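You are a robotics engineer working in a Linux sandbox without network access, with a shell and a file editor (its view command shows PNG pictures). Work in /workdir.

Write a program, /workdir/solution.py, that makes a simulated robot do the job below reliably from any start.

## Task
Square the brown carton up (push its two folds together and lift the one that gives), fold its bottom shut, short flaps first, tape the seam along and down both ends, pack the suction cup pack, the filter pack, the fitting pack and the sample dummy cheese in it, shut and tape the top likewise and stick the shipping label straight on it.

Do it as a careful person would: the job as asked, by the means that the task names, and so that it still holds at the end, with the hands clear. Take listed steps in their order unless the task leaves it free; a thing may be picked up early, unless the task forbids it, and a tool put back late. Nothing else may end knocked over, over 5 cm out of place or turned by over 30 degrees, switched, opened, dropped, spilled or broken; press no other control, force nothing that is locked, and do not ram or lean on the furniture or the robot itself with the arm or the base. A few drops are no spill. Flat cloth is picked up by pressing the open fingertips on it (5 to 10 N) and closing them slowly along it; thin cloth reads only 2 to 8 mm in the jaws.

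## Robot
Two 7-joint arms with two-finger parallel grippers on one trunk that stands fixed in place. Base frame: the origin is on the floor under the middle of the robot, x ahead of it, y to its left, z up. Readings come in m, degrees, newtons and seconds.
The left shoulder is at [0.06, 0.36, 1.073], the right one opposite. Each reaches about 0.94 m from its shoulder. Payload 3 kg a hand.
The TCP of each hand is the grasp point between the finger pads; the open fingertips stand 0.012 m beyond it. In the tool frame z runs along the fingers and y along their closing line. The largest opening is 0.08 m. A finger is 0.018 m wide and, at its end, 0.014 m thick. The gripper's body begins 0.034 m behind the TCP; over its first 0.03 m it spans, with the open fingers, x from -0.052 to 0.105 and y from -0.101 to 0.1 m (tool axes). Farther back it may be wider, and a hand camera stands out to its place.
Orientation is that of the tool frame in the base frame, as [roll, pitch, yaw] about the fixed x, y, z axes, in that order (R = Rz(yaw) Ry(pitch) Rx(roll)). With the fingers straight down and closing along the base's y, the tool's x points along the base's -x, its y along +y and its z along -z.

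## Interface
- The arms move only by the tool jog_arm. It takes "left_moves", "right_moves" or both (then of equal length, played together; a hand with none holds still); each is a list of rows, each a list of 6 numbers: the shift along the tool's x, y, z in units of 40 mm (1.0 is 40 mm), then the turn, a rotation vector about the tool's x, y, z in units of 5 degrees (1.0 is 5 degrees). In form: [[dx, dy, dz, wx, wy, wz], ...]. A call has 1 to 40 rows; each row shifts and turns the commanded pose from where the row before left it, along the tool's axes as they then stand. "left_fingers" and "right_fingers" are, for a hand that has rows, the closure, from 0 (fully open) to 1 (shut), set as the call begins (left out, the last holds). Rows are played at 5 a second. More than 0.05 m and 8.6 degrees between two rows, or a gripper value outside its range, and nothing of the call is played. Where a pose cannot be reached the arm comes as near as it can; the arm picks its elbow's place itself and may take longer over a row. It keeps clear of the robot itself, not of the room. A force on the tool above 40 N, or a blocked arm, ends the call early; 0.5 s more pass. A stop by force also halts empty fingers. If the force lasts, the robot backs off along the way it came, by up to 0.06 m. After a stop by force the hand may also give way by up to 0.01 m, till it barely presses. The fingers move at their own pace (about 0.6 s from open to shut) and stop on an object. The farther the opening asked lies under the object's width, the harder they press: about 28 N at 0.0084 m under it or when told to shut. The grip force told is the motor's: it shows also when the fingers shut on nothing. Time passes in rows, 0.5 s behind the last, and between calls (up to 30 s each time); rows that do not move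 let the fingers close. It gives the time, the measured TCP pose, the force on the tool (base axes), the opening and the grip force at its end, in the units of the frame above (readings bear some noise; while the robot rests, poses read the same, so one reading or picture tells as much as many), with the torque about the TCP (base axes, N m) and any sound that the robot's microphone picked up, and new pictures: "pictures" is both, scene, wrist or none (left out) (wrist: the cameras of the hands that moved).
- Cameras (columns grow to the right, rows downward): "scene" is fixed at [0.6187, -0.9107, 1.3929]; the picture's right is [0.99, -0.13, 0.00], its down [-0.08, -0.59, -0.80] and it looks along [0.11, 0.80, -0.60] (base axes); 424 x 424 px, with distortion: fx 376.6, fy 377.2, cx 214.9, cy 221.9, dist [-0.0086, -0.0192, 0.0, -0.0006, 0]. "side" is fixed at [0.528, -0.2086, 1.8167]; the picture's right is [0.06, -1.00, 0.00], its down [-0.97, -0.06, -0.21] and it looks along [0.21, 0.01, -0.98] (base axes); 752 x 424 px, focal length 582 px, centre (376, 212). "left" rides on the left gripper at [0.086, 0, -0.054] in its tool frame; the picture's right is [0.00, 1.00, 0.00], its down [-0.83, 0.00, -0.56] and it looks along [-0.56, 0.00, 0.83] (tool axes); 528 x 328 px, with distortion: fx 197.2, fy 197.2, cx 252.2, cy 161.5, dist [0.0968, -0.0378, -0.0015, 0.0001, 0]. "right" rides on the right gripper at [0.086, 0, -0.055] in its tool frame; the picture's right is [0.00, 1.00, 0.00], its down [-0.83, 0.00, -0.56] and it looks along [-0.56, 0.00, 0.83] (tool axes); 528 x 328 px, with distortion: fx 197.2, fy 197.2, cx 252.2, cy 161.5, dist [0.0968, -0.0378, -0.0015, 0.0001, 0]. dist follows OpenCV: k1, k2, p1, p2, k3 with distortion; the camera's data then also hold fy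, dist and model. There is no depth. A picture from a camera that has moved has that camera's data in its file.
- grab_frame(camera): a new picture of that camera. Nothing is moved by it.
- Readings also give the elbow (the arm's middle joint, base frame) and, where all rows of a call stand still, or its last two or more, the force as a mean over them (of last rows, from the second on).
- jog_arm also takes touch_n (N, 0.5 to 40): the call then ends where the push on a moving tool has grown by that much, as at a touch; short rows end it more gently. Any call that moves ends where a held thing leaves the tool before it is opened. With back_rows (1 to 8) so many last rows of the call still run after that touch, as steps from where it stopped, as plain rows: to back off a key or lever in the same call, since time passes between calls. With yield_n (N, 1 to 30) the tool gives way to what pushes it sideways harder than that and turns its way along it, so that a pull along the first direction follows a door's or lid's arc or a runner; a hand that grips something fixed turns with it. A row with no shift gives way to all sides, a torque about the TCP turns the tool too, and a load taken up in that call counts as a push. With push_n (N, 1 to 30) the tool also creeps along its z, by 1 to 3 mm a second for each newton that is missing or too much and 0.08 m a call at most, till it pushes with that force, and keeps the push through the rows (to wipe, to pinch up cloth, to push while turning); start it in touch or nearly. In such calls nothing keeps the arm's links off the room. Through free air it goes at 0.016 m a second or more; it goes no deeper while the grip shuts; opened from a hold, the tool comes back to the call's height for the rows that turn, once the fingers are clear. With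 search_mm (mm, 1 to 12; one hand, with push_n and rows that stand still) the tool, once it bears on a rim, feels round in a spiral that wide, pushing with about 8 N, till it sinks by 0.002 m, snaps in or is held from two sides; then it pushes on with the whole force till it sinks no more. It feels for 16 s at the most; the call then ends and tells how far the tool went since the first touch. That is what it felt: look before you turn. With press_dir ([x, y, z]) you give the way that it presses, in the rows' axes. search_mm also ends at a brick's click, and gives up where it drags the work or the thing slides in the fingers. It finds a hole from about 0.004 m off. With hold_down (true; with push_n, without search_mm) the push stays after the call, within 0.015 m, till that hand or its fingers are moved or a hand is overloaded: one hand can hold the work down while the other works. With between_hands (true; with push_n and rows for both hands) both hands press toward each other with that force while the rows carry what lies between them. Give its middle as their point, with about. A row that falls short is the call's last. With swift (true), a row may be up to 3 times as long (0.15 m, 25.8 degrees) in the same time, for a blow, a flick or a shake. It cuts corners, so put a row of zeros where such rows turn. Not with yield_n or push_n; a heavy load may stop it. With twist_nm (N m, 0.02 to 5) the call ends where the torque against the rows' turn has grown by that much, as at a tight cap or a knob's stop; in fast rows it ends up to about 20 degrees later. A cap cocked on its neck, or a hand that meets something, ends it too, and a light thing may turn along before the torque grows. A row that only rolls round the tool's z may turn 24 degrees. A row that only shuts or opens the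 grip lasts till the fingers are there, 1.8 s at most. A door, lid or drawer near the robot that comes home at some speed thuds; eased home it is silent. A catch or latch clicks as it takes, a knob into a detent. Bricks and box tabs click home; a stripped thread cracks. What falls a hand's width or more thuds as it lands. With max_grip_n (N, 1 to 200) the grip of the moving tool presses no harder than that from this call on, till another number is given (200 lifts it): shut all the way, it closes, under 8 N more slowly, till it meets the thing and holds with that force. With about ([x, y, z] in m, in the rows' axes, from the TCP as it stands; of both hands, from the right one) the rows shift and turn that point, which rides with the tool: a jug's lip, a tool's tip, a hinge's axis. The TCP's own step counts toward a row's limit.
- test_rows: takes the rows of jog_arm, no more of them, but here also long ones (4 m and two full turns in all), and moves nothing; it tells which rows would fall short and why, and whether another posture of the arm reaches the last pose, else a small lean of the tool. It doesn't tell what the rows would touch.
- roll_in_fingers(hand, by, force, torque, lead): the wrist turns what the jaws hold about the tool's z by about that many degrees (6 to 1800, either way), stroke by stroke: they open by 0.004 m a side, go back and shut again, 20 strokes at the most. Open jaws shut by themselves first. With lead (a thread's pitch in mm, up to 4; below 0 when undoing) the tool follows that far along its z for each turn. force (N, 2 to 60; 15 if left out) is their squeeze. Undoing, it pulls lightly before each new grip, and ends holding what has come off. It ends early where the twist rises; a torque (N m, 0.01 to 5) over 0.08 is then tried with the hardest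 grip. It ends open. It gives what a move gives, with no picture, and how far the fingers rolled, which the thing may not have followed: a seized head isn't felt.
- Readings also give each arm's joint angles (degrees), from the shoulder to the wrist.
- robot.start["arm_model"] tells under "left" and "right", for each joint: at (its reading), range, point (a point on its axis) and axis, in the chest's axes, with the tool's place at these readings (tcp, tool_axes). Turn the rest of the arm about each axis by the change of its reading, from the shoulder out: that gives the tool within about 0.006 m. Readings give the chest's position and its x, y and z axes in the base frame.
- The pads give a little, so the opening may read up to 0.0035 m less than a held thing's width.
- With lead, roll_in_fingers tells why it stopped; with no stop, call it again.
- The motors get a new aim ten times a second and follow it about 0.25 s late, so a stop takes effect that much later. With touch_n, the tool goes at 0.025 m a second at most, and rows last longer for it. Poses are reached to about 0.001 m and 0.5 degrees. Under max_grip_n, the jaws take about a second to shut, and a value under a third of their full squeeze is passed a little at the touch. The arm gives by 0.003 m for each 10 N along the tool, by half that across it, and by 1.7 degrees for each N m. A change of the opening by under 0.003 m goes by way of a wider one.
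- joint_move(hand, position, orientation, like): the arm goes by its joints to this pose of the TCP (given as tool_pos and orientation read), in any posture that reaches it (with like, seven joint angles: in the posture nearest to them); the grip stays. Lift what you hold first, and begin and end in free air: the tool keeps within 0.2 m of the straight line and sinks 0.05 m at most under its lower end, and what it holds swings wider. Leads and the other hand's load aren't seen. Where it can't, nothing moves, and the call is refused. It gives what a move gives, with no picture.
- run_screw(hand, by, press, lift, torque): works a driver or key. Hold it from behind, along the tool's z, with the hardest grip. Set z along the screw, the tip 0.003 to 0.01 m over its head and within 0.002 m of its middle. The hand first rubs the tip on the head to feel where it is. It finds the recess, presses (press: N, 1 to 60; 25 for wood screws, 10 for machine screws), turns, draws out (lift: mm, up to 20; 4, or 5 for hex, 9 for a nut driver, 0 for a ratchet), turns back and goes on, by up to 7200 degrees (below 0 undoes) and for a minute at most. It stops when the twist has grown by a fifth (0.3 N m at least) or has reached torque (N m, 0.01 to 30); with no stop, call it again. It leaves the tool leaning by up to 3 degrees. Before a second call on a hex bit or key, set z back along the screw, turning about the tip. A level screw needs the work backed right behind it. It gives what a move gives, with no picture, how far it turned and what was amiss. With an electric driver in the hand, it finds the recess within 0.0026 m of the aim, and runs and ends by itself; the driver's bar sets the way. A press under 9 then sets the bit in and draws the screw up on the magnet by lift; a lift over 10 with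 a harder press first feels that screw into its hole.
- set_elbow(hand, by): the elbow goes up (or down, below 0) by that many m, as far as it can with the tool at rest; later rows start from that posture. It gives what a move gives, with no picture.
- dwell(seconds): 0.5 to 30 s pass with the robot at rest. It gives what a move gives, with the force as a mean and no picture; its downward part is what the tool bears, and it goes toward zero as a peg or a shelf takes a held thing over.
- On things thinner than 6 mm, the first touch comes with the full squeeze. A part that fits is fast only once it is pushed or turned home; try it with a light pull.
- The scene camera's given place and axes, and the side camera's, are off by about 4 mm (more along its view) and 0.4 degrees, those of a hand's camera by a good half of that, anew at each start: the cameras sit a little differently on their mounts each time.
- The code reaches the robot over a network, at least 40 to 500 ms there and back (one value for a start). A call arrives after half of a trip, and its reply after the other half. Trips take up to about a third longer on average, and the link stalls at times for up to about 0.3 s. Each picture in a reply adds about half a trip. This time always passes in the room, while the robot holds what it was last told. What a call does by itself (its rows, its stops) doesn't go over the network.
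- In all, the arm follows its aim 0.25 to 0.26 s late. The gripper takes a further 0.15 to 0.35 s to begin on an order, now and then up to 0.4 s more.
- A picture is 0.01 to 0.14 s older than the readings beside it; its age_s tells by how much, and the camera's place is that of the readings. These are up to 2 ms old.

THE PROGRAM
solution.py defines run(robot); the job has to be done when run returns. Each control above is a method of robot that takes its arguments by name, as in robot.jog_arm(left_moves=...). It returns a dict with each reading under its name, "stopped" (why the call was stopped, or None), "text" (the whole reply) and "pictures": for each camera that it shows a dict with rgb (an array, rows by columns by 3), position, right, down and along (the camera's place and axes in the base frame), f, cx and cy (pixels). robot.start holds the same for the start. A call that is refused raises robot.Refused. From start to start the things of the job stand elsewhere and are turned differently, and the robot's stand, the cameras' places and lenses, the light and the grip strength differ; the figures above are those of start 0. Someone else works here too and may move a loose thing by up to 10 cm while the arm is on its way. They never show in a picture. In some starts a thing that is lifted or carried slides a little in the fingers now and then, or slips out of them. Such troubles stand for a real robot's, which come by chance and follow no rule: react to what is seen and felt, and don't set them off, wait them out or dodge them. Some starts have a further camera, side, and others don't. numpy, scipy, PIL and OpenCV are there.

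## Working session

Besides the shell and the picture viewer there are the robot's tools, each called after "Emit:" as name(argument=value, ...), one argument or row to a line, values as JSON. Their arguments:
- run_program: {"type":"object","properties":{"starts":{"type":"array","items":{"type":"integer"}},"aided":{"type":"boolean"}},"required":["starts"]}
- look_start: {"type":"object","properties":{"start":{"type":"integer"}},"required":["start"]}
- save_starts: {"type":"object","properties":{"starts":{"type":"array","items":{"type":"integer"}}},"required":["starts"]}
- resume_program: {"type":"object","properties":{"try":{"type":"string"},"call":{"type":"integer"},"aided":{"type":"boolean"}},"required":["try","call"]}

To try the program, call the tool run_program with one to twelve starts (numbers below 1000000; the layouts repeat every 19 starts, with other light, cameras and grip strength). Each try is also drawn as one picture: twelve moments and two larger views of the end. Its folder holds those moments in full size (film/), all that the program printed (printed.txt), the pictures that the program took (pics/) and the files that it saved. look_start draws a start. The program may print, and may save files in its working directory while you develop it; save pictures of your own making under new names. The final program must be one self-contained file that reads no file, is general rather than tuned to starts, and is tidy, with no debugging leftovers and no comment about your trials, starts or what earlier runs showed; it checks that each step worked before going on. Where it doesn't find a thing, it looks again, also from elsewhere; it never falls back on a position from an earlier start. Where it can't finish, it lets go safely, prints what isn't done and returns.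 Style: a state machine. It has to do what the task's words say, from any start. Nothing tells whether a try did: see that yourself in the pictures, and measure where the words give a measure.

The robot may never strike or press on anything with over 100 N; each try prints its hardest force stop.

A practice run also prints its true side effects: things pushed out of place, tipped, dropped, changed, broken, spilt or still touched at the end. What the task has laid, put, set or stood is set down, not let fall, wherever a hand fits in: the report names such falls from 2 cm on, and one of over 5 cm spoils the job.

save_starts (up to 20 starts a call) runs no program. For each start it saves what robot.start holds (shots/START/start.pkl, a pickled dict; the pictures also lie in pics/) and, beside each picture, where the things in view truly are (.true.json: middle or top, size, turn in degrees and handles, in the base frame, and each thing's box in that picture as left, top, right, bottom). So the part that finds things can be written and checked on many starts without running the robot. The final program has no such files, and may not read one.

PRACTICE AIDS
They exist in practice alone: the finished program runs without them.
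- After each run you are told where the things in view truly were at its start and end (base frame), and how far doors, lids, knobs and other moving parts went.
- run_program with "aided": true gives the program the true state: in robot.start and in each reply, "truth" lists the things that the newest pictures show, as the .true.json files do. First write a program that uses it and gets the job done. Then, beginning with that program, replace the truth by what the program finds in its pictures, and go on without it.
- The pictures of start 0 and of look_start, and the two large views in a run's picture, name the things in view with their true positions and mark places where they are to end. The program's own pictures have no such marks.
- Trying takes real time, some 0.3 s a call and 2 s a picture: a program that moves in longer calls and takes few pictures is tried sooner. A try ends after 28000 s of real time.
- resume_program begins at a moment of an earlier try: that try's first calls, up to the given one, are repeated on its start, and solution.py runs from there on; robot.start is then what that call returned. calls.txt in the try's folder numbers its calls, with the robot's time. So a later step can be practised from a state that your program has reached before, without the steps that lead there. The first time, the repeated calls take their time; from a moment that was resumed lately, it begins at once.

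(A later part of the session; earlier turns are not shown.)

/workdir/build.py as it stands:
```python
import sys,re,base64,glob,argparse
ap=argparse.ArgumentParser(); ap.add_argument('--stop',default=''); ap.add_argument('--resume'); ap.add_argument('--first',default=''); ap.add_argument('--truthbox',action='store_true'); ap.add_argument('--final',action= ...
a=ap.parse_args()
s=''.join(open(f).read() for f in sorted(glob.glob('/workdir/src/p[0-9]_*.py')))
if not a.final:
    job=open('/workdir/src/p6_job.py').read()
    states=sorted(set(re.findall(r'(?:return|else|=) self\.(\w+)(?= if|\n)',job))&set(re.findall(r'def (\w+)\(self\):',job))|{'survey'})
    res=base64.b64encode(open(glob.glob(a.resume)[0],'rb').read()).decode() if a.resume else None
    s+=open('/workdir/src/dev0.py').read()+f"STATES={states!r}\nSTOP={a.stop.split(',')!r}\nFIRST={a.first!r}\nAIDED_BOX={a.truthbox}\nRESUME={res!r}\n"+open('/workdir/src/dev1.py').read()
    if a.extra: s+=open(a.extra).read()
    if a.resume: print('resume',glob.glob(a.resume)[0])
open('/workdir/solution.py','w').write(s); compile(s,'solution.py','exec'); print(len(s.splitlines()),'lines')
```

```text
truly, at the start (base frame, m): brown carton middle [0.681, -0.142, 0.742], turned -52.0 degrees; suction cup pack middle [0.679, 0.108, 0.758], turned -149.0 degrees; brown carton inside top [0.648, -0.168, 0.818], turned -52.0 degrees; filter pack middle [0.581, 0.072, 0.76], turned -57.0 degrees; fitting pack middle [0.727, 0.279, 0.754], turned 126.0 degrees; sample dummy cheese middle [0.794, 0.072, 0.758], turned -120.0 degrees; shipping label middle [0.921, 0.101, 0.815], turned -82.0 degrees; brown carton front bottom flap middle [0.613, -0.195, 0.742], turned to 0.0 degrees (shut 90.0, open 0.0); brown carton left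 bottom flap middle [0.598, -0.169, 0.748], turned to 0.0 degrees (shut 90.0, open 0.0); brown carton back bottom flap middle [0.705, -0.314, 0.751], turned to 0.0 degrees (shut 90.0, open 0.0); brown carton right bottom flap middle [0.726, -0.335, 0.744], turned to -0.0 degrees (shut 90.0, open 0.0); brown carton left wall middle [0.663, -0.119, 0.748], turned to 2.0 degrees (shut 90.0, open 0.0); brown carton back wall middle [0.773, -0.261, 0.751], turned to 178.0 degrees (shut 90.0, open 0.0); brown carton right wall middle [0.791, -0.285, 0.744], turned to 2.0 degrees (shut 90.0, open 0.0); brown carton left top flap middle [0.728, -0.068, 0.748], turned to 0.0 degrees (shut 90.0, open 0.0); brown carton front top flap middle [0.75, -0.09, 0.742], turned to 0.0 degrees (shut 90.0, open 0.0)
truly, at the end (base frame, m): brown carton middle [0.703, -0.287, 0.79], turned -180.0 degrees; suction cup pack middle [0.747, -0.209, 0.765], turned 180.0 degrees; brown carton inside top [0.703, -0.211, 0.748], turned -180.0 degrees; filter pack middle [0.664, -0.21, 0.767], turned 0.0 degrees; fitting pack middle [0.662, -0.208, 0.801], turned 180.0 degrees; sample dummy cheese middle [0.739, -0.211, 0.801], turned -67.0 degrees; shipping label middle [0.694, -0.242, 0.84], turned -90.0 degrees; blue tape gun middle [0.812, -0.509, 0.769], turned 30.0 degrees; small round dummy cheese middle [0.718, -0.882, 0.771], turned -69.0 degrees; label feeder middle [0.947, 0.104, 0.777], turned -82.0 degrees; brown carton front top flap middle [0.703, -0.249, 0.838], turned to 90.1 degrees (shut 90.0, open 0.0); brown carton back top flap middle [0.699, -0.172, 0.838], turned to 90.0 degrees (shut 90.0, open 0.0); brown carton back wall middle [0.699, -0.134, 0.79], turned to 91.5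 degrees (shut 90.0, open 0.0); small round dummy cheese middle [0.801, -0.882, 0.771], turned 153.0 degrees
truly, parts that move: brown carton front bottom flap turns from 90 (shut) to 0 (open) degrees: 0 at the start, -112.8 to 90.3 on the way, 90 at the end; brown carton left bottom flap turns from 90 (shut) to 0 (open) degrees: 0 at the start, -5.3 to 108.3 on the way, 89.7 at the end; brown carton back bottom flap turns from 90 (shut) to 0 (open) degrees: 0 at the start, -106.5 to 90.3 on the way, 90 at the end; brown carton right bottom flap turns from 90 (shut) to 0 (open) degrees: -0 at the start, -1.3 to 112.6 on the way, 89.7 at the end; brown carton left wall turns from 90 (shut) to 0 (open) degrees: 2 at the start, 2 to 135 on the way, 88.5 at the end; brown carton back wall turns from 90 (shut) to 0 (open) degrees: 178 at the start, 45 to 178 on the way, 91.5 at the end; brown carton right wall turns from 90 (shut) to 0 (open) degrees: 2 at the start, 2 to 135 on the way, 88.5 at the end; brown carton left top flap turns from 90 (shut) to 0 (open) degrees: 0 at the start, 0 to 96.7 on the way, 89.7 at the end
The job is done.

start 227: the program ran to its end; ended at 980 s after 414 calls; force stops 0; side effects: none; picture: runs/095_start227/film.png
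truly, at the start (base frame, m): brown carton middle [0.715, -0.205, 0.742], turned -90.0 degrees; suction cup pack middle [0.605, 0.125, 0.758], turned -86.0 degrees; brown carton inside top [0.673, -0.205, 0.818], turned -90.0 degrees; filter pack middle [0.592, -0.041, 0.76], turned 154.0 degrees; fitting pack middle [0.694, 0.083, 0.754], turned -85.0 degrees; sample dummy cheese middle [0.772, -0.041, 0.758], turned 162.0 degrees; shipping label middle [0.87, 0.065, 0.815], turned -90.0 degrees; brown carton front bottom flap middle [0.629, -0.205, 0.742], turned to 0.0 degrees (shut 90.0, open 0.0); brown carton left bottom flap middle [0.632, -0.175, 0.748], turned to 0.0 degrees (shut 90.0, open 0.0); brown carton back bottom flap middle [0.629, -0.355, 0.751], turned to 0.0 degrees (shut 90.0, open 0.0); brown carton right bottom flap middle [0.632, -0.385, 0.744], turned to -0.0 degrees (shut 90.0, open 0.0); brown carton left wall middle [0.715, -0.175, 0.748], turned to 2.0 degrees (shut 90.0, open 0.0); brown carton back wall middle [0.715, -0.355, 0.751], turned to 178.0 degrees (shut 90.0, open 0.0); brown carton right wall middle [0.715, -0.386, 0.744], turned to 2.0 degrees (shut 90.0, open 0.0); brown carton left top flap middle [0.797, -0.175, 0.748], turned to 0.0 degrees (shut 90.0, open 0.0); brown carton front top flap middle [0.801, -0.205, 0.742], turned to 0.0 degrees (shut 90.0, open 0.0)
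truly, at the end (base frame, m): brown carton middle [0.695, -0.286, 0.79], turned 179.0 degrees; suction cup pack middle [0.741, -0.207, 0.765], turned 179.0 degrees; brown carton inside top [0.696, -0.209, 0.748], turned 179.0 degrees; filter pack middle [0.653, -0.208, 0.767], turned 0.0 degrees; fitting pack middle [0.652, -0.205, 0.801], turned -1.0 degrees; sample dummy cheese middle [0.727, -0.209, 0.801], turned 50.0 degrees; shipping label middle [0.686, -0.236, 0.84], turned -91.0 degrees; blue tape gun middle [0.747, -0.636, 0.769], turned 10.0 degrees; label feeder middle [0.896, 0.065, 0.777], turned -90.0 degrees; brown carton back top flap middle [0.691, -0.17, 0.838], turned to 90.1 degrees (shut 90.0, open 0.0); brown carton back wall middle [0.692, -0.132, 0.79], turned to 91.9 degrees (shut 90.0, open 0.0); brown carton front top flap middle [0.695, -0.247, 0.838], turned to 90.1 degrees (shut 90.0, open 0.0)
truly, parts that move: brown carton front bottom flap turns from 90 (shut) to 0 (open) degrees: 0 at the start, -107.6 to 90.3 on the way, 90 at the end; brown carton left bottom flap turns from 90 (shut) to 0 (open) degrees: 0 at the start, -4.8 to 108.8 on the way, 89.7 at the end; brown carton back bottom flap turns from 90 (shut) to 0 (open) degrees: 0 at the start, -108.8 to 90.3 on the way, 90 at the end; brown carton right bottom flap turns from 90 (shut) to 0 (open) degrees: -0 at the start, -1.6 to 106.5 on the way, 89.7 at the end; brown carton left wall turns from 90 (shut) to 0 (open) degrees: 2 at the start, 2 to 134.6 on the way, 88.1 at the end; brown carton back wall turns from 90 (shut) to 0 (open) degrees: 178 at the start, 45.4 to 178 on the way, 91.9 at the end; brown carton right wall turns from 90 (shut) to 0 (open) degrees: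 2 at the start, 2 to 134.6 on the way, 88.1 at the end; brown carton left top flap turns from 90 (shut) to 0 (open) degrees: 0 at the start, 0 to 94 on the way, 89.8 at the end
aim_gun: stopped in row 18 (right hand): the held thing left the tool; the commanded pose is now the measured one
The job is done.

start 228: the program ran to its end; ended at 1028 s after 379 calls; force stops 0; side effects: none; picture: runs/095_start228/film.png
truly, at the start (base frame, m): brown carton middle [0.667, -0.21, 0.742], turned -76.0 degrees; suction cup pack middle [0.607, 0.105, 0.758], turned -22.0 degrees; brown carton inside top [0.627, -0.22, 0.818], turned -76.0 degrees; filter pack middle [0.691, 0.004, 0.76], turned 52.0 degrees; fitting pack middle [0.772, 0.056, 0.754], turned 77.0 degrees; sample dummy cheese middle [0.779, 0.196, 0.758], turned -177.0 degrees; shipping label middle [0.872, 0.017, 0.815], turned -88.0 degrees; brown carton back bottom flap middle [0.62, -0.376, 0.751], turned to 0.0 degrees (shut 90.0, open 0.0); brown carton right bottom flap middle [0.631, -0.405, 0.744], turned to -0.0 degrees (shut 90.0, open 0.0); brown carton front bottom flap middle [0.584, -0.231, 0.742], turned to 0.0 degrees (shut 90.0, open 0.0); brown carton back wall middle [0.704, -0.355, 0.751], turned to 178.0 degrees (shut 90.0, open 0.0); brown carton left bottom flap middle [0.58, -0.201, 0.748], turned to 0.0 degrees (shut 90.0, open 0.0); brown carton right wall middle [0.711, -0.385, 0.744], turned to 2.0 degrees (shut 90.0, open 0.0); brown carton left wall middle [0.66, -0.181, 0.748], turned to 2.0 degrees (shut 90.0, open 0.0); brown carton back top flap middle [0.788, -0.334, 0.751], turned to 0.0 degrees (shut 90.0, open 0.0); brown carton right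 top flap middle [0.791, -0.365, 0.744], turned to -0.0 degrees (shut 90.0, open 0.0)
truly, at the end (base frame, m): brown carton middle [0.702, -0.288, 0.79], turned 179.0 degrees; suction cup pack middle [0.751, -0.21, 0.765], turned 179.0 degrees; brown carton inside top [0.703, -0.211, 0.748], turned 179.0 degrees; filter pack middle [0.667, -0.209, 0.767], turned -180.0 degrees; fitting pack middle [0.661, -0.209, 0.801], turned 178.0 degrees; sample dummy cheese middle [0.739, -0.211, 0.801], turned 145.0 degrees; shipping label middle [0.692, -0.241, 0.84], turned -91.0 degrees; blue tape gun middle [0.724, -0.538, 0.769], turned 1.0 degrees; label feeder middle [0.898, 0.018, 0.777], turned -88.0 degrees; brown carton front top flap middle [0.703, -0.25, 0.838], turned to 90.1 degrees (shut 90.0, open 0.0); brown carton back top flap middle [0.7, -0.172, 0.838], turned to 90.0 degrees (shut 90.0, open 0.0); brown carton back wall middle [0.7, -0.134, 0.79], turned to 91.7 degrees (shut 90.0, open 0.0)
truly, parts that move: brown carton back bottom flap turns from 90 (shut) to 0 (open) degrees: 0 at the start, -107.6 to 90.3 on the way, 90 at the end; brown carton right bottom flap turns from 90 (shut) to 0 (open) degrees: -0 at the start, -1.5 to 110.1 on the way, 89.7 at the end; brown carton front bottom flap turns from 90 (shut) to 0 (open) degrees: 0 at the start, -109.5 to 90.3 on the way, 90 at the end; brown carton back wall turns from 90 (shut) to 0 (open) degrees: 178 at the start, 45 to 178 on the way, 91.7 at the end; brown carton left bottom flap turns from 90 (shut) to 0 (open) degrees: 0 at the start, -4.3 to 107.9 on the way, 89.7 at the end; brown carton right wall turns from 90 (shut) to 0 (open) degrees: 2 at the start, 2 to 135 on the way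, 88.3 at the end; brown carton left wall turns from 90 (shut) to 0 (open) degrees: 2 at the start, 2 to 135 on the way, 88.3 at the end; brown carton back top flap turns from 90 (shut) to 0 (open) degrees: 0 at the start, -108.9 to 90.3 on the way, 90 at the end
The job is done.

start 229: the program ran to its end; ended at 1386 s after 498 calls; force stops 0; side effects: none; picture: runs/095_start229/film.png
truly, at the start (base frame, m): brown carton middle [0.696, -0.245, 0.742], turned -85.0 degrees; suction cup pack middle [0.585, -0.003, 0.758], turned -155.0 degrees; brown carton inside top [0.654, -0.249, 0.818], turned -85.0 degrees; filter pack middle [0.667, 0.215, 0.76], turned -136.0 degrees; fitting pack middle [0.721, 0.115, 0.754], turned -179.0 degrees; sample dummy cheese middle [0.691, -0.071, 0.758], turned -44.0 degrees; shipping label middle [0.898, 0.049, 0.815], turned -59.0 degrees; brown carton left bottom flap middle [0.611, -0.223, 0.748], turned to 0.0 degrees (shut 90.0, open 0.0); brown carton front bottom flap middle [0.61, -0.253, 0.742], turned to 0.0 degrees (shut 90.0, open 0.0); brown carton back bottom flap middle [0.625, -0.402, 0.751], turned to 0.0 degrees (shut 90.0, open 0.0); brown carton left wall middle [0.693, -0.215, 0.748], turned to 2.0 degrees (shut 90.0, open 0.0); brown carton back wall middle [0.711, -0.394, 0.751], turned to 178.0 degrees (shut 90.0, open 0.0); brown carton left top flap middle [0.776, -0.207, 0.748], turned to 0.0 degrees (shut 90.0, open 0.0); brown carton front top flap middle [0.782, -0.237, 0.742], turned to 0.0 degrees (shut 90.0, open 0.0); brown carton back top flap middle [0.797, -0.386, 0.751], turned to 0.0 degrees (shut 90.0, open 0.0); label feeder middle [0.92, 0.062,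 0.777], turned -59.0 degrees
truly, at the end (base frame, m): brown carton middle [0.695, -0.281, 0.79], turned 178.0 degrees; suction cup pack middle [0.747, -0.215, 0.765], turned 178.0 degrees; brown carton inside top [0.698, -0.205, 0.748], turned 178.0 degrees; filter pack middle [0.658, -0.2, 0.767], turned -1.0 degrees; fitting pack middle [0.654, -0.204, 0.801], turned -2.0 degrees; sample dummy cheese middle [0.734, -0.207, 0.801], turned 0.0 degrees; shipping label middle [0.687, -0.233, 0.84], turned -92.0 degrees; blue tape gun middle [0.82, -0.661, 0.769], turned -13.0 degrees; label feeder middle [0.92, 0.062, 0.777], turned -59.0 degrees; brown carton back top flap middle [0.695, -0.166, 0.838], turned to 90.0 degrees (shut 90.0, open 0.0); brown carton back wall middle [0.696, -0.128, 0.79], turned to 91.8 degrees (shut 90.0, open 0.0); brown carton front top flap middle [0.696, -0.243, 0.838], turned to 90.1 degrees (shut 90.0, open 0.0)
truly, parts that move: brown carton left bottom flap turns from 90 (shut) to 0 (open) degrees: 0 at the start, -4.6 to 108.1 on the way, 89.7 at the end; brown carton front bottom flap turns from 90 (shut) to 0 (open) degrees: 0 at the start, -110.6 to 90.3 on the way, 90 at the end; brown carton back bottom flap turns from 90 (shut) to 0 (open) degrees: 0 at the start, -109.1 to 90.3 on the way, 90 at the end; brown carton left wall turns from 90 (shut) to 0 (open) degrees: 2 at the start, 2 to 135 on the way, 88.2 at the end; brown carton back wall turns from 90 (shut) to 0 (open) degrees: 178 at the start, 45 to 178 on the way, 91.8 at the end; brown carton left top flap turns from 90 (shut) to 0 (open) degrees: 0 at the start, 0 to 97.2 on the way, 89.8 at the end; brown carton front top flap turns from 90 (shut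) to 0 (open) degrees: 0 at the start, -107.1 to 90.3 on the way, 90.1 at the end; brown carton back top flap turns from 90 (shut) to 0 (open) degrees: 0 at the start, -112.1 to 90.3 on the way, 90 at the end
return_gun: stopped in row 17 (right hand): the held thing left the tool; the commanded pose is now the measured one
pack: the right hand's jaws read 0.000 m instead of 0.042 m
The job is done.

start 230: the program ran to its end; ended at 1014 s after 394 calls; force stops 0; side effects: none; picture: runs/095_start230/film.png
truly, at the start (base frame, m): brown carton middle [0.665, -0.135, 0.742], turned -91.0 degrees; suction cup pack middle [0.629, 0.198, 0.758], turned 148.0 degrees; brown carton inside top [0.623, -0.134, 0.818], turned -91.0 degrees; filter pack middle [0.646, 0.057, 0.76], turned 95.0 degrees; fitting pack middle [0.74, 0.186, 0.754], turned 160.0 degrees; sample dummy cheese middle [0.776, 0.021, 0.758], turned -95.0 degrees; shipping label middle [0.87, 0.115, 0.815], turned -90.0 degrees; brown carton back bottom flap middle [0.576, -0.283, 0.751], turned to 0.0 degrees (shut 90.0, open 0.0); brown carton right bottom flap middle [0.579, -0.313, 0.744], turned to -0.0 degrees (shut 90.0, open 0.0); brown carton front bottom flap middle [0.579, -0.133, 0.742], turned to 0.0 degrees (shut 90.0, open 0.0); brown carton left bottom flap middle [0.584, -0.103, 0.748], turned to 0.0 degrees (shut 90.0, open 0.0); brown carton back wall middle [0.662, -0.285, 0.751], turned to 178.0 degrees (shut 90.0, open 0.0); brown carton right wall middle [0.662, -0.315, 0.744], turned to 2.0 degrees (shut 90.0, open 0.0); brown carton left wall middle [0.666, -0.105, 0.748], turned to 2.0 degrees (shut 90.0, open 0.0); brown carton back top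 flap middle [0.749, -0.287, 0.751], turned to 0.0 degrees (shut 90.0, open 0.0); brown carton front top flap middle [0.752, -0.137, 0.742], turned to 0.0 degrees (shut 90.0, open 0.0)
truly, at the end (base frame, m): brown carton middle [0.706, -0.287, 0.79], turned 179.0 degrees; suction cup pack middle [0.751, -0.209, 0.765], turned -1.0 degrees; brown carton inside top [0.707, -0.21, 0.748], turned 179.0 degrees; filter pack middle [0.666, -0.209, 0.767], turned 179.0 degrees; fitting pack middle [0.661, -0.211, 0.801], turned 179.0 degrees; sample dummy cheese middle [0.742, -0.207, 0.801], turned -133.0 degrees; shipping label middle [0.696, -0.24, 0.84], turned -92.0 degrees; blue tape gun middle [0.743, -0.585, 0.769], turned 10.0 degrees; label feeder middle [0.896, 0.115, 0.777], turned -90.0 degrees; brown carton front top flap middle [0.707, -0.249, 0.838], turned to 90.1 degrees (shut 90.0, open 0.0); brown carton back top flap middle [0.702, -0.172, 0.838], turned to 90.0 degrees (shut 90.0, open 0.0); brown carton back wall middle [0.702, -0.133, 0.79], turned to 92.4 degrees (shut 90.0, open 0.0)
truly, parts that move: brown carton back bottom flap turns from 90 (shut) to 0 (open) degrees: 0 at the start, -106.9 to 90.3 on the way, 90 at the end; brown carton right bottom flap turns from 90 (shut) to 0 (open) degrees: -0 at the start, -3.7 to 112.4 on the way, 89.7 at the end; brown carton front bottom flap turns from 90 (shut) to 0 (open) degrees: 0 at the start, -110.1 to 90.3 on the way, 90 at the end; brown carton left bottom flap turns from 90 (shut) to 0 (open) degrees: 0 at the start, -4.7 to 105.9 on the way, 89.7 at the end; brown carton back wall turns from 90 (shut) to 0 (open) degrees: 178 at the start, 48.1 to 178 on the way, 92.4 at the end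; brown carton right wall turns from 90 (shut) to 0 (open) degrees: 2 at the start, 2 to 131.9 on the way, 87.6 at the end; brown carton left wall turns from 90 (shut) to 0 (open) degrees: 2 at the start, 2 to 131.9 on the way, 87.6 at the end; brown carton back top flap turns from 90 (shut) to 0 (open) degrees: 0 at the start, -109.8 to 90.3 on the way, 90 at the end
pack: the right hand's jaws read 0.000 m instead of 0.044 m
The job is done.

start 231: the program ran to its end; ended at 1011 s after 394 calls; force stops 0; side effects: none; picture: runs/095_start231/film.png
truly, at the start (base frame, m): brown carton middle [0.727, -0.324, 0.742], turned -89.0 degrees; suction cup pack middle [0.686, 0.18, 0.758], turned -13.0 degrees; brown carton inside top [0.685, -0.324, 0.818], turned -89.0 degrees; filter pack middle [0.685, -0.067, 0.76], turned 39.0 degrees; fitting pack middle [0.615, 0.025, 0.754], turned 11.0 degrees; sample dummy cheese middle [0.865, -0.163, 0.758], turned 12.0 degrees; shipping label middle [0.866, 0.069, 0.815], turned -90.0 degrees; brown carton left bottom flap middle [0.644, -0.295, 0.748], turned to 0.0 degrees (shut 90.0, open 0.0); brown carton front bottom flap middle [0.64, -0.325, 0.742], turned to 0.0 degrees (shut 90.0, open 0.0); brown carton back bottom flap middle [0.642, -0.475, 0.751], turned to 0.0 degrees (shut 90.0, open 0.0); brown carton left wall middle [0.726, -0.294, 0.748], turned to 2.0 degrees (shut 90.0, open 0.0); label feeder middle [0.892, 0.069, 0.777], turned -90.0 degrees; brown carton back wall middle [0.728, -0.474, 0.751], turned to 178.0 degrees (shut 90.0, open 0.0); brown carton left top flap middle [0.809, -0.293, 0.748], turned to 0.0 degrees (shut 90.0, open 0.0); brown carton front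 top flap middle [0.813, -0.323, 0.742], turned to 0.0 degrees (shut 90.0, open 0.0); brown carton back top flap middle [0.815, -0.473, 0.751], turned to 0.0 degrees (shut 90.0, open 0.0)
truly, at the end (base frame, m): brown carton middle [0.703, -0.288, 0.79], turned 179.0 degrees; brown carton inside top [0.704, -0.211, 0.748], turned 179.0 degrees; filter pack middle [0.664, -0.21, 0.767], turned 178.0 degrees; fitting pack middle [0.658, -0.212, 0.801], turned 180.0 degrees; sample dummy cheese middle [0.741, -0.211, 0.801], turned -12.0 degrees; shipping label middle [0.694, -0.242, 0.84], turned -90.0 degrees; blue tape gun middle [0.761, -0.666, 0.769], turned 23.0 degrees; label feeder middle [0.892, 0.069, 0.777], turned -90.0 degrees; brown carton back top flap middle [0.698, -0.173, 0.838], turned to 90.0 degrees (shut 90.0, open 0.0); brown carton front top flap middle [0.703, -0.25, 0.838], turned to 90.1 degrees (shut 90.0, open 0.0); brown carton back wall middle [0.699, -0.134, 0.79], turned to 92.5 degrees (shut 90.0, open 0.0)
truly, parts that move: brown carton left bottom flap turns from 90 (shut) to 0 (open) degrees: 0 at the start, -5 to 105.4 on the way, 89.7 at the end; brown carton front bottom flap turns from 90 (shut) to 0 (open) degrees: 0 at the start, -109.5 to 90.3 on the way, 90 at the end; brown carton back bottom flap turns from 90 (shut) to 0 (open) degrees: 0 at the start, -108.5 to 90.3 on the way, 90 at the end; brown carton left wall turns from 90 (shut) to 0 (open) degrees: 2 at the start, 2 to 133.8 on the way, 87.5 at the end; brown carton back wall turns from 90 (shut) to 0 (open) degrees: 178 at the start, 46.2 to 178 on the way, 92.5 at the end; brown carton left top flap turns from 90 (shut) to 0 (open) degrees: 0 at the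 start, 0 to 96.7 on the way, 89.8 at the end; brown carton front top flap turns from 90 (shut) to 0 (open) degrees: 0 at the start, -107.5 to 90.3 on the way, 90.1 at the end; brown carton back top flap turns from 90 (shut) to 0 (open) degrees: 0 at the start, -107.7 to 90.3 on the way, 90 at the end
The job is done.

start 232: the program ran to its end; ended at 1460 s after 560 calls; force stops 0; side effects: none; picture: runs/095_start232/film.png
truly, at the start (base frame, m): brown carton middle [0.765, -0.155, 0.742], turned -90.0 degrees; suction cup pack middle [0.804, 0.127, 0.758], turned -67.0 degrees; brown carton inside top [0.723, -0.155, 0.818], turned -90.0 degrees; filter pack middle [0.618, 0.145, 0.76], turned 139.0 degrees; fitting pack middle [0.732, 0.249, 0.754], turned -126.0 degrees; sample dummy cheese middle [0.737, 0.01, 0.758], turned -75.0 degrees; shipping label middle [0.92, 0.115, 0.815], turned -90.0 degrees; brown carton back bottom flap middle [0.679, -0.305, 0.751], turned to 0.0 degrees (shut 90.0, open 0.0); brown carton front bottom flap middle [0.679, -0.155, 0.742], turned to 0.0 degrees (shut 90.0, open 0.0); brown carton left bottom flap middle [0.683, -0.125, 0.748], turned to 0.0 degrees (shut 90.0, open 0.0); brown carton right bottom flap middle [0.682, -0.335, 0.744], turned to -0.0 degrees (shut 90.0, open 0.0); brown carton back wall middle [0.765, -0.305, 0.751], turned to 178.0 degrees (shut 90.0, open 0.0); brown carton left wall middle [0.765, -0.125, 0.748], turned to 2.0 degrees (shut 90.0, open 0.0); brown carton right wall middle [0.765, -0.336, 0.744], turned to 2.0 degrees (shut 90.0, open 0.0); brown carton back top flap middle [0.851, -0.305, 0.751], turned to 0.0 degrees (shut 90.0, open 0.0)
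truly, at the end (base frame, m): brown carton middle [0.691, -0.285, 0.79], turned 180.0 degrees; suction cup pack middle [0.741, -0.207, 0.765], turned 179.0 degrees; brown carton inside top [0.692, -0.208, 0.748], turned 180.0 degrees; filter pack middle [0.651, -0.205, 0.767], turned 179.0 degrees; fitting pack middle [0.647, -0.207, 0.801], turned -1.0 degrees; sample dummy cheese middle [0.729, -0.209, 0.801], turned -22.0 degrees; shipping label middle [0.679, -0.235, 0.84], turned -91.0 degrees; blue tape gun middle [0.795, -0.588, 0.769], turned 10.0 degrees; label feeder middle [0.946, 0.115, 0.777], turned -90.0 degrees; brown carton back top flap middle [0.689, -0.169, 0.838], turned to 90.0 degrees (shut 90.0, open 0.0); brown carton back wall middle [0.689, -0.131, 0.79], turned to 91.5 degrees (shut 90.0, open 0.0); brown carton front top flap middle [0.692, -0.247, 0.838], turned to 90.1 degrees (shut 90.0, open 0.0)
truly, parts that move: brown carton back bottom flap turns from 90 (shut) to 0 (open) degrees: 0 at the start, -108.5 to 90.3 on the way, 90 at the end; brown carton front bottom flap turns from 90 (shut) to 0 (open) degrees: 0 at the start, -109.1 to 90.3 on the way, 90 at the end; brown carton left bottom flap turns from 90 (shut) to 0 (open) degrees: 0 at the start, -7.2 to 109.3 on the way, 89.7 at the end; brown carton right bottom flap turns from 90 (shut) to 0 (open) degrees: -0 at the start, -0.7 to 111.5 on the way, 89.7 at the end; brown carton back wall turns from 90 (shut) to 0 (open) degrees: 178 at the start, 46.1 to 178 on the way, 91.5 at the end; brown carton left wall turns from 90 (shut) to 0 (open) degrees: 2 at the start, 2 to 133.9 on the way, 88.5 at the end; brown carton right wall turns from 90 (shut) to 0 (open) degrees: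 2 at the start, 2 to 133.9 on the way, 88.5 at the end; brown carton back top flap turns from 90 (shut) to 0 (open) degrees: 0 at the start, -107.7 to 90.3 on the way, 90 at the end
return_gun: stopped in row 16 (right hand): the held thing left the tool; the commanded pose is now the measured one
spread_flaps: a hand met something on its way in
aim_gun: stopped in row 16 (right hand): the held thing left the tool; the commanded pose is now the measured one
The job is done.

start 233: the program ran to its end; ended at 1037 s after 403 calls; force stops 0; side effects: none; picture: runs/095_start233/film.png
truly, at the start (base frame, m): brown carton middle [0.792, -0.294, 0.742], turned -117.0 degrees; suction cup pack middle [0.705, -0.096, 0.758], turned 110.0 degrees; brown carton inside top [0.754, -0.275, 0.818], turned -117.0 degrees; filter pack middle [0.836, -0.098, 0.76], turned -46.0 degrees; fitting pack middle [0.708, 0.104, 0.754], turned 67.0 degrees; sample dummy cheese middle [0.659, 0.009, 0.758], turned -37.0 degrees; shipping label middle [0.825, 0.05, 0.815], turned -64.0 degrees; brown carton back bottom flap middle [0.648, -0.389, 0.751], turned to 0.0 degrees (shut 90.0, open 0.0); brown carton right bottom flap middle [0.638, -0.418, 0.744], turned to -0.0 degrees (shut 90.0, open 0.0); label feeder middle [0.849, 0.061, 0.777], turned -64.0 degrees; brown carton front bottom flap middle [0.715, -0.255, 0.742], turned to 0.0 degrees (shut 90.0, open 0.0); brown carton back wall middle [0.725, -0.428, 0.751], turned to 178.0 degrees (shut 90.0, open 0.0); brown carton left bottom flap middle [0.732, -0.23, 0.748], turned to 0.0 degrees (shut 90.0, open 0.0); brown carton right wall middle [0.711, -0.455, 0.744], turned to 2.0 degrees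 (shut 90.0, open 0.0)
truly, at the end (base frame, m): brown carton middle [0.69, -0.29, 0.79], turned 178.0 degrees; suction cup pack middle [0.738, -0.211, 0.765], turned -2.0 degrees; brown carton inside top [0.692, -0.214, 0.748], turned 178.0 degrees; filter pack middle [0.655, -0.209, 0.767], turned 179.0 degrees; fitting pack middle [0.647, -0.213, 0.801], turned 178.0 degrees; sample dummy cheese middle [0.73, -0.215, 0.801], turned 15.0 degrees; shipping label middle [0.683, -0.241, 0.84], turned -92.0 degrees; label feeder middle [0.849, 0.061, 0.777], turned -64.0 degrees; blue tape gun middle [0.84, -0.7, 0.769], turned -2.0 degrees; brown carton front top flap middle [0.691, -0.252, 0.838], turned to 90.1 degrees (shut 90.0, open 0.0); brown carton back top flap middle [0.688, -0.175, 0.838], turned to 90.0 degrees (shut 90.0, open 0.0); brown carton back wall middle [0.689, -0.137, 0.79], turned to 92.2 degrees (shut 90.0, open 0.0)
truly, parts that move: brown carton back bottom flap turns from 90 (shut) to 0 (open) degrees: 0 at the start, -107.8 to 90.3 on the way, 90 at the end; brown carton right bottom flap turns from 90 (shut) to 0 (open) degrees: -0 at the start, -1.6 to 107.7 on the way, 89.7 at the end; brown carton front bottom flap turns from 90 (shut) to 0 (open) degrees: 0 at the start, -109.3 to 90.3 on the way, 90 at the end; brown carton back wall turns from 90 (shut) to 0 (open) degrees: 178 at the start, 45.3 to 178 on the way, 92.2 at the end; brown carton left bottom flap turns from 90 (shut) to 0 (open) degrees: 0 at the start, -5.2 to 109.3 on the way, 89.7 at the end; brown carton right wall turns from 90 (shut) to 0 (open) degrees: 2 at the start, 2 to 134.7 on the way, 87.8 at the end; brown carton right top flap turns from 90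 (shut) to 0 (open) degrees: -0 at the start, -0 to 96.6 on the way, 89.8 at the end; brown carton back top flap turns from 90 (shut) to 0 (open) degrees: 0 at the start, -108.2 to 90.3 on the way, 90 at the end
The job is done.

start 234: the program ran to its end; ended at 1026 s after 426 calls; force stops 0; side effects: none; picture: runs/095_start234/film.png
truly, at the start (base frame, m): brown carton middle [0.665, -0.257, 0.742], turned -95.0 degrees; suction cup pack middle [0.634, -0.067, 0.758], turned 103.0 degrees; brown carton inside top [0.623, -0.253, 0.818], turned -95.0 degrees; filter pack middle [0.664, 0.062, 0.76], turned -31.0 degrees; fitting pack middle [0.847, 0.071, 0.754], turned 32.0 degrees; sample dummy cheese middle [0.689, 0.159, 0.758], turned 175.0 degrees; shipping label middle [0.824, -0.052, 0.815], turned -95.0 degrees; brown carton back bottom flap middle [0.567, -0.399, 0.751], turned to 0.0 degrees (shut 90.0, open 0.0); brown carton back wall middle [0.653, -0.406, 0.751], turned to 178.0 degrees (shut 90.0, open 0.0); brown carton front bottom flap middle [0.579, -0.25, 0.742], turned to 0.0 degrees (shut 90.0, open 0.0); brown carton left bottom flap middle [0.586, -0.22, 0.748], turned to 0.0 degrees (shut 90.0, open 0.0); brown carton left wall middle [0.668, -0.227, 0.748], turned to 2.0 degrees (shut 90.0, open 0.0); brown carton back top flap middle [0.739, -0.414, 0.751], turned to 0.0 degrees (shut 90.0, open 0.0); brown carton front top flap middle [0.751, -0.264, 0.742], turned to 0.0 degrees (shut 90.0, open 0.0); brown carton left top flap middle [0.75, -0.234, 0.748], turned to 0.0 degrees (shut 90.0, open 0.0); label feeder middle [0.85, -0.054, 0.777], turned -95.0 degrees
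truly, at the end (base frame, m): brown carton middle [0.691, -0.326, 0.79], turned 179.0 degrees; suction cup pack middle [0.74, -0.248, 0.765], turned -179.0 degrees; brown carton inside top [0.692, -0.249, 0.748], turned 179.0 degrees; filter pack middle [0.651, -0.247, 0.767], turned -180.0 degrees; fitting pack middle [0.649, -0.247, 0.801], turned -179.0 degrees; sample dummy cheese middle [0.728, -0.25, 0.801], turned 137.0 degrees; shipping label middle [0.684, -0.281, 0.84], turned -91.0 degrees; blue tape gun middle [0.805, -0.742, 0.769], turned 1.0 degrees; brown carton front top flap middle [0.692, -0.288, 0.838], turned to 90.1 degrees (shut 90.0, open 0.0); label feeder middle [0.849, -0.053, 0.777], turned -96.0 degrees
truly, parts that move: brown carton back bottom flap turns from 90 (shut) to 0 (open) degrees: 0 at the start, -109.4 to 90.3 on the way, 90 at the end; brown carton back wall turns from 90 (shut) to 0 (open) degrees: 178 at the start, 45.7 to 178 on the way, 92.1 at the end; brown carton front bottom flap turns from 90 (shut) to 0 (open) degrees: 0 at the start, -109.6 to 90.3 on the way, 90 at the end; brown carton left bottom flap turns from 90 (shut) to 0 (open) degrees: 0 at the start, -5.7 to 110.3 on the way, 89.7 at the end; brown carton left wall turns from 90 (shut) to 0 (open) degrees: 2 at the start, 2 to 134.3 on the way, 87.9 at the end; brown carton back top flap turns from 90 (shut) to 0 (open) degrees: 0 at the start, -108.7 to 90.3 on the way, 90 at the end; brown carton front top flap turns from 90 (shut) to 0 (open) degrees: 0 at the start, -107.5 to 90.3 on the way, 90.1 at the end; brown carton left top flap turns from 90 (shut) to 0 (open) degrees: 0 at the start, 0 to 96.3 on the way, 89.8 at the end
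pack: the right hand's jaws read 0.000 m instead of 0.044 m
The job is done.
```

```bash
cd /workdir && cp -r src src_bak_095 && ls && wc -l src/*.py && ls runs | tail -15
```

```text
__pycache__
build.py
camu.py
e0.py
e1.py
exp_square.py
k1.py
kin.py
l.sh
layouts.py
lg.sh
lib0.py
mont.py
pics
runs
shots
solution.py
solution_066.py
solution_075.py
solution_082.py
src
src_bak_0200
src_bak_0300
src_bak_0330
src_bak_0410
src_bak_0510
src_bak_0610
src_bak_072
src_bak_075
src_bak_0750
src_bak_081
src_bak_095
src_bak_1245
src_bak_1330
src_bak_2330
start0
tools
v
vt.py
    48 src/dev0.py
   114 src/dev1.py
   272 src/p1_arms.py
   130 src/p2_shot.py
   312 src/p3_find.py
    65 src/p4_box.py
   409 src/p5_plan.py
  1164 src/p6_job.py
    23 src/t1.py
  2537 total
092_start216
093_start215
094_start220
095_start223
095_start224
095_start225
095_start226
095_start227
095_start228
095_start229
095_start230
095_start231
095_start232
095_start233
095_start234
```

```bash
cd /workdir && cat /tmp/fin.py && rm -f v/a.png && R=095 python3 - < /tmp/fin.py; python3 - < /tmp/lint.py; awk 'length>120' src/p*.py
```

```text
exec(open('/workdir/vt.py').read())
R=os.environ['R']; ims=[]
for d in sorted(glob.glob(f'/workdir/runs/{R}_start*'),key=lambda s:int(s.split('start')[1])):
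    fs=sorted(glob.glob(d+'/shot_*.pkl')); meta=[(f,pickle.load(open(f,'rb'))) for f in fs]
    row=[]
    for st in ('check_tape','check_tape_top'):
        sh=[f for f,p in meta if p.get('extra',{}).get('state')==st][-3:]
        if len(sh)<3: row+= [np.zeros((100,300,3))]; continue
        part=[]
        S=load(sh[1]); box=Place(*S.extra['box'])
        S0=load(sh[0]); top=S0.sample(S0.colour,np.array([[box.at(a,b,.002) for a in np.arange(-.11,.11,.0015)] for b in np.arange(.075,-.075,-.0015)]))
        ends=[]
        for f,end in zip(sh[1:],(-1,1)):
            S=load(f); ends.append(S.sample(S.colour,np.array([[box.at(end*.108,b,-h) for h in np.arange(0,.1,.0015)[::end]] for b in np.arange(.075,-.075,-.0015)])))
        row.append(np.hstack([ends[0],top,ends[1],np.zeros((len(top),6,3))]))
    sh=[f for f,p in meta if p.get('extra',{}).get('state')=='check_label_top']
    if sh:
        S=load(sh[-1]); box=Place(*S.extra['box']); row.append(S.sample(S.colour,np.array([[box.at(a,b,.002) for a in np.arange(-.12,.12,.0015)] for b in np.arange(.075,-.075,-.0015)])))
    h=max(r.shape[0] for r in row); im=np.ascontiguousarray(np.hstack([np.pad(r,((0,h-r.shape[0]),(0,0),(0,0))) for r in row]).clip(0,255).astype(np.uint8))
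    cv2.putText(im,d.split('start')[1],(2,14),0,.5,(255,255,255),1); ims.append(np.pad(im,((0,4),(0,10),(0,0))))
save(ims,2)
(624, 1488, 3)
noattr Item find_tumbled
unused glimpsed shot
unused glimpsed points
noattr Cheese upright
noattr Cheese pattern
noattr Pack upright
noattr Pack upright
never used __getattr__
```

View /workdir/v/a.png

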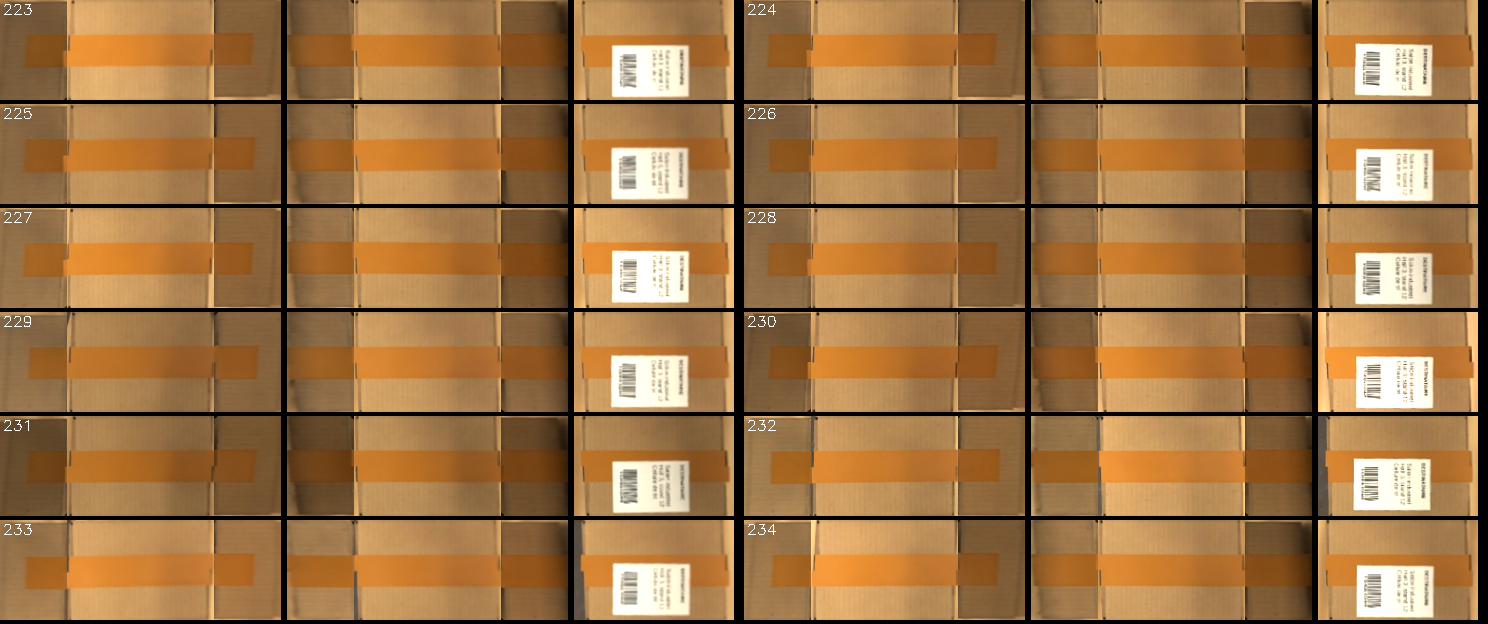

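```bash
cd /workdir && python3 build.py --final && cp solution.py solution_096.py && wc solution.py && grep -n "open(\|pickle\|truth" solution.py | head
```

```text
2352 lines
  2352  14440 123835 solution.py
```

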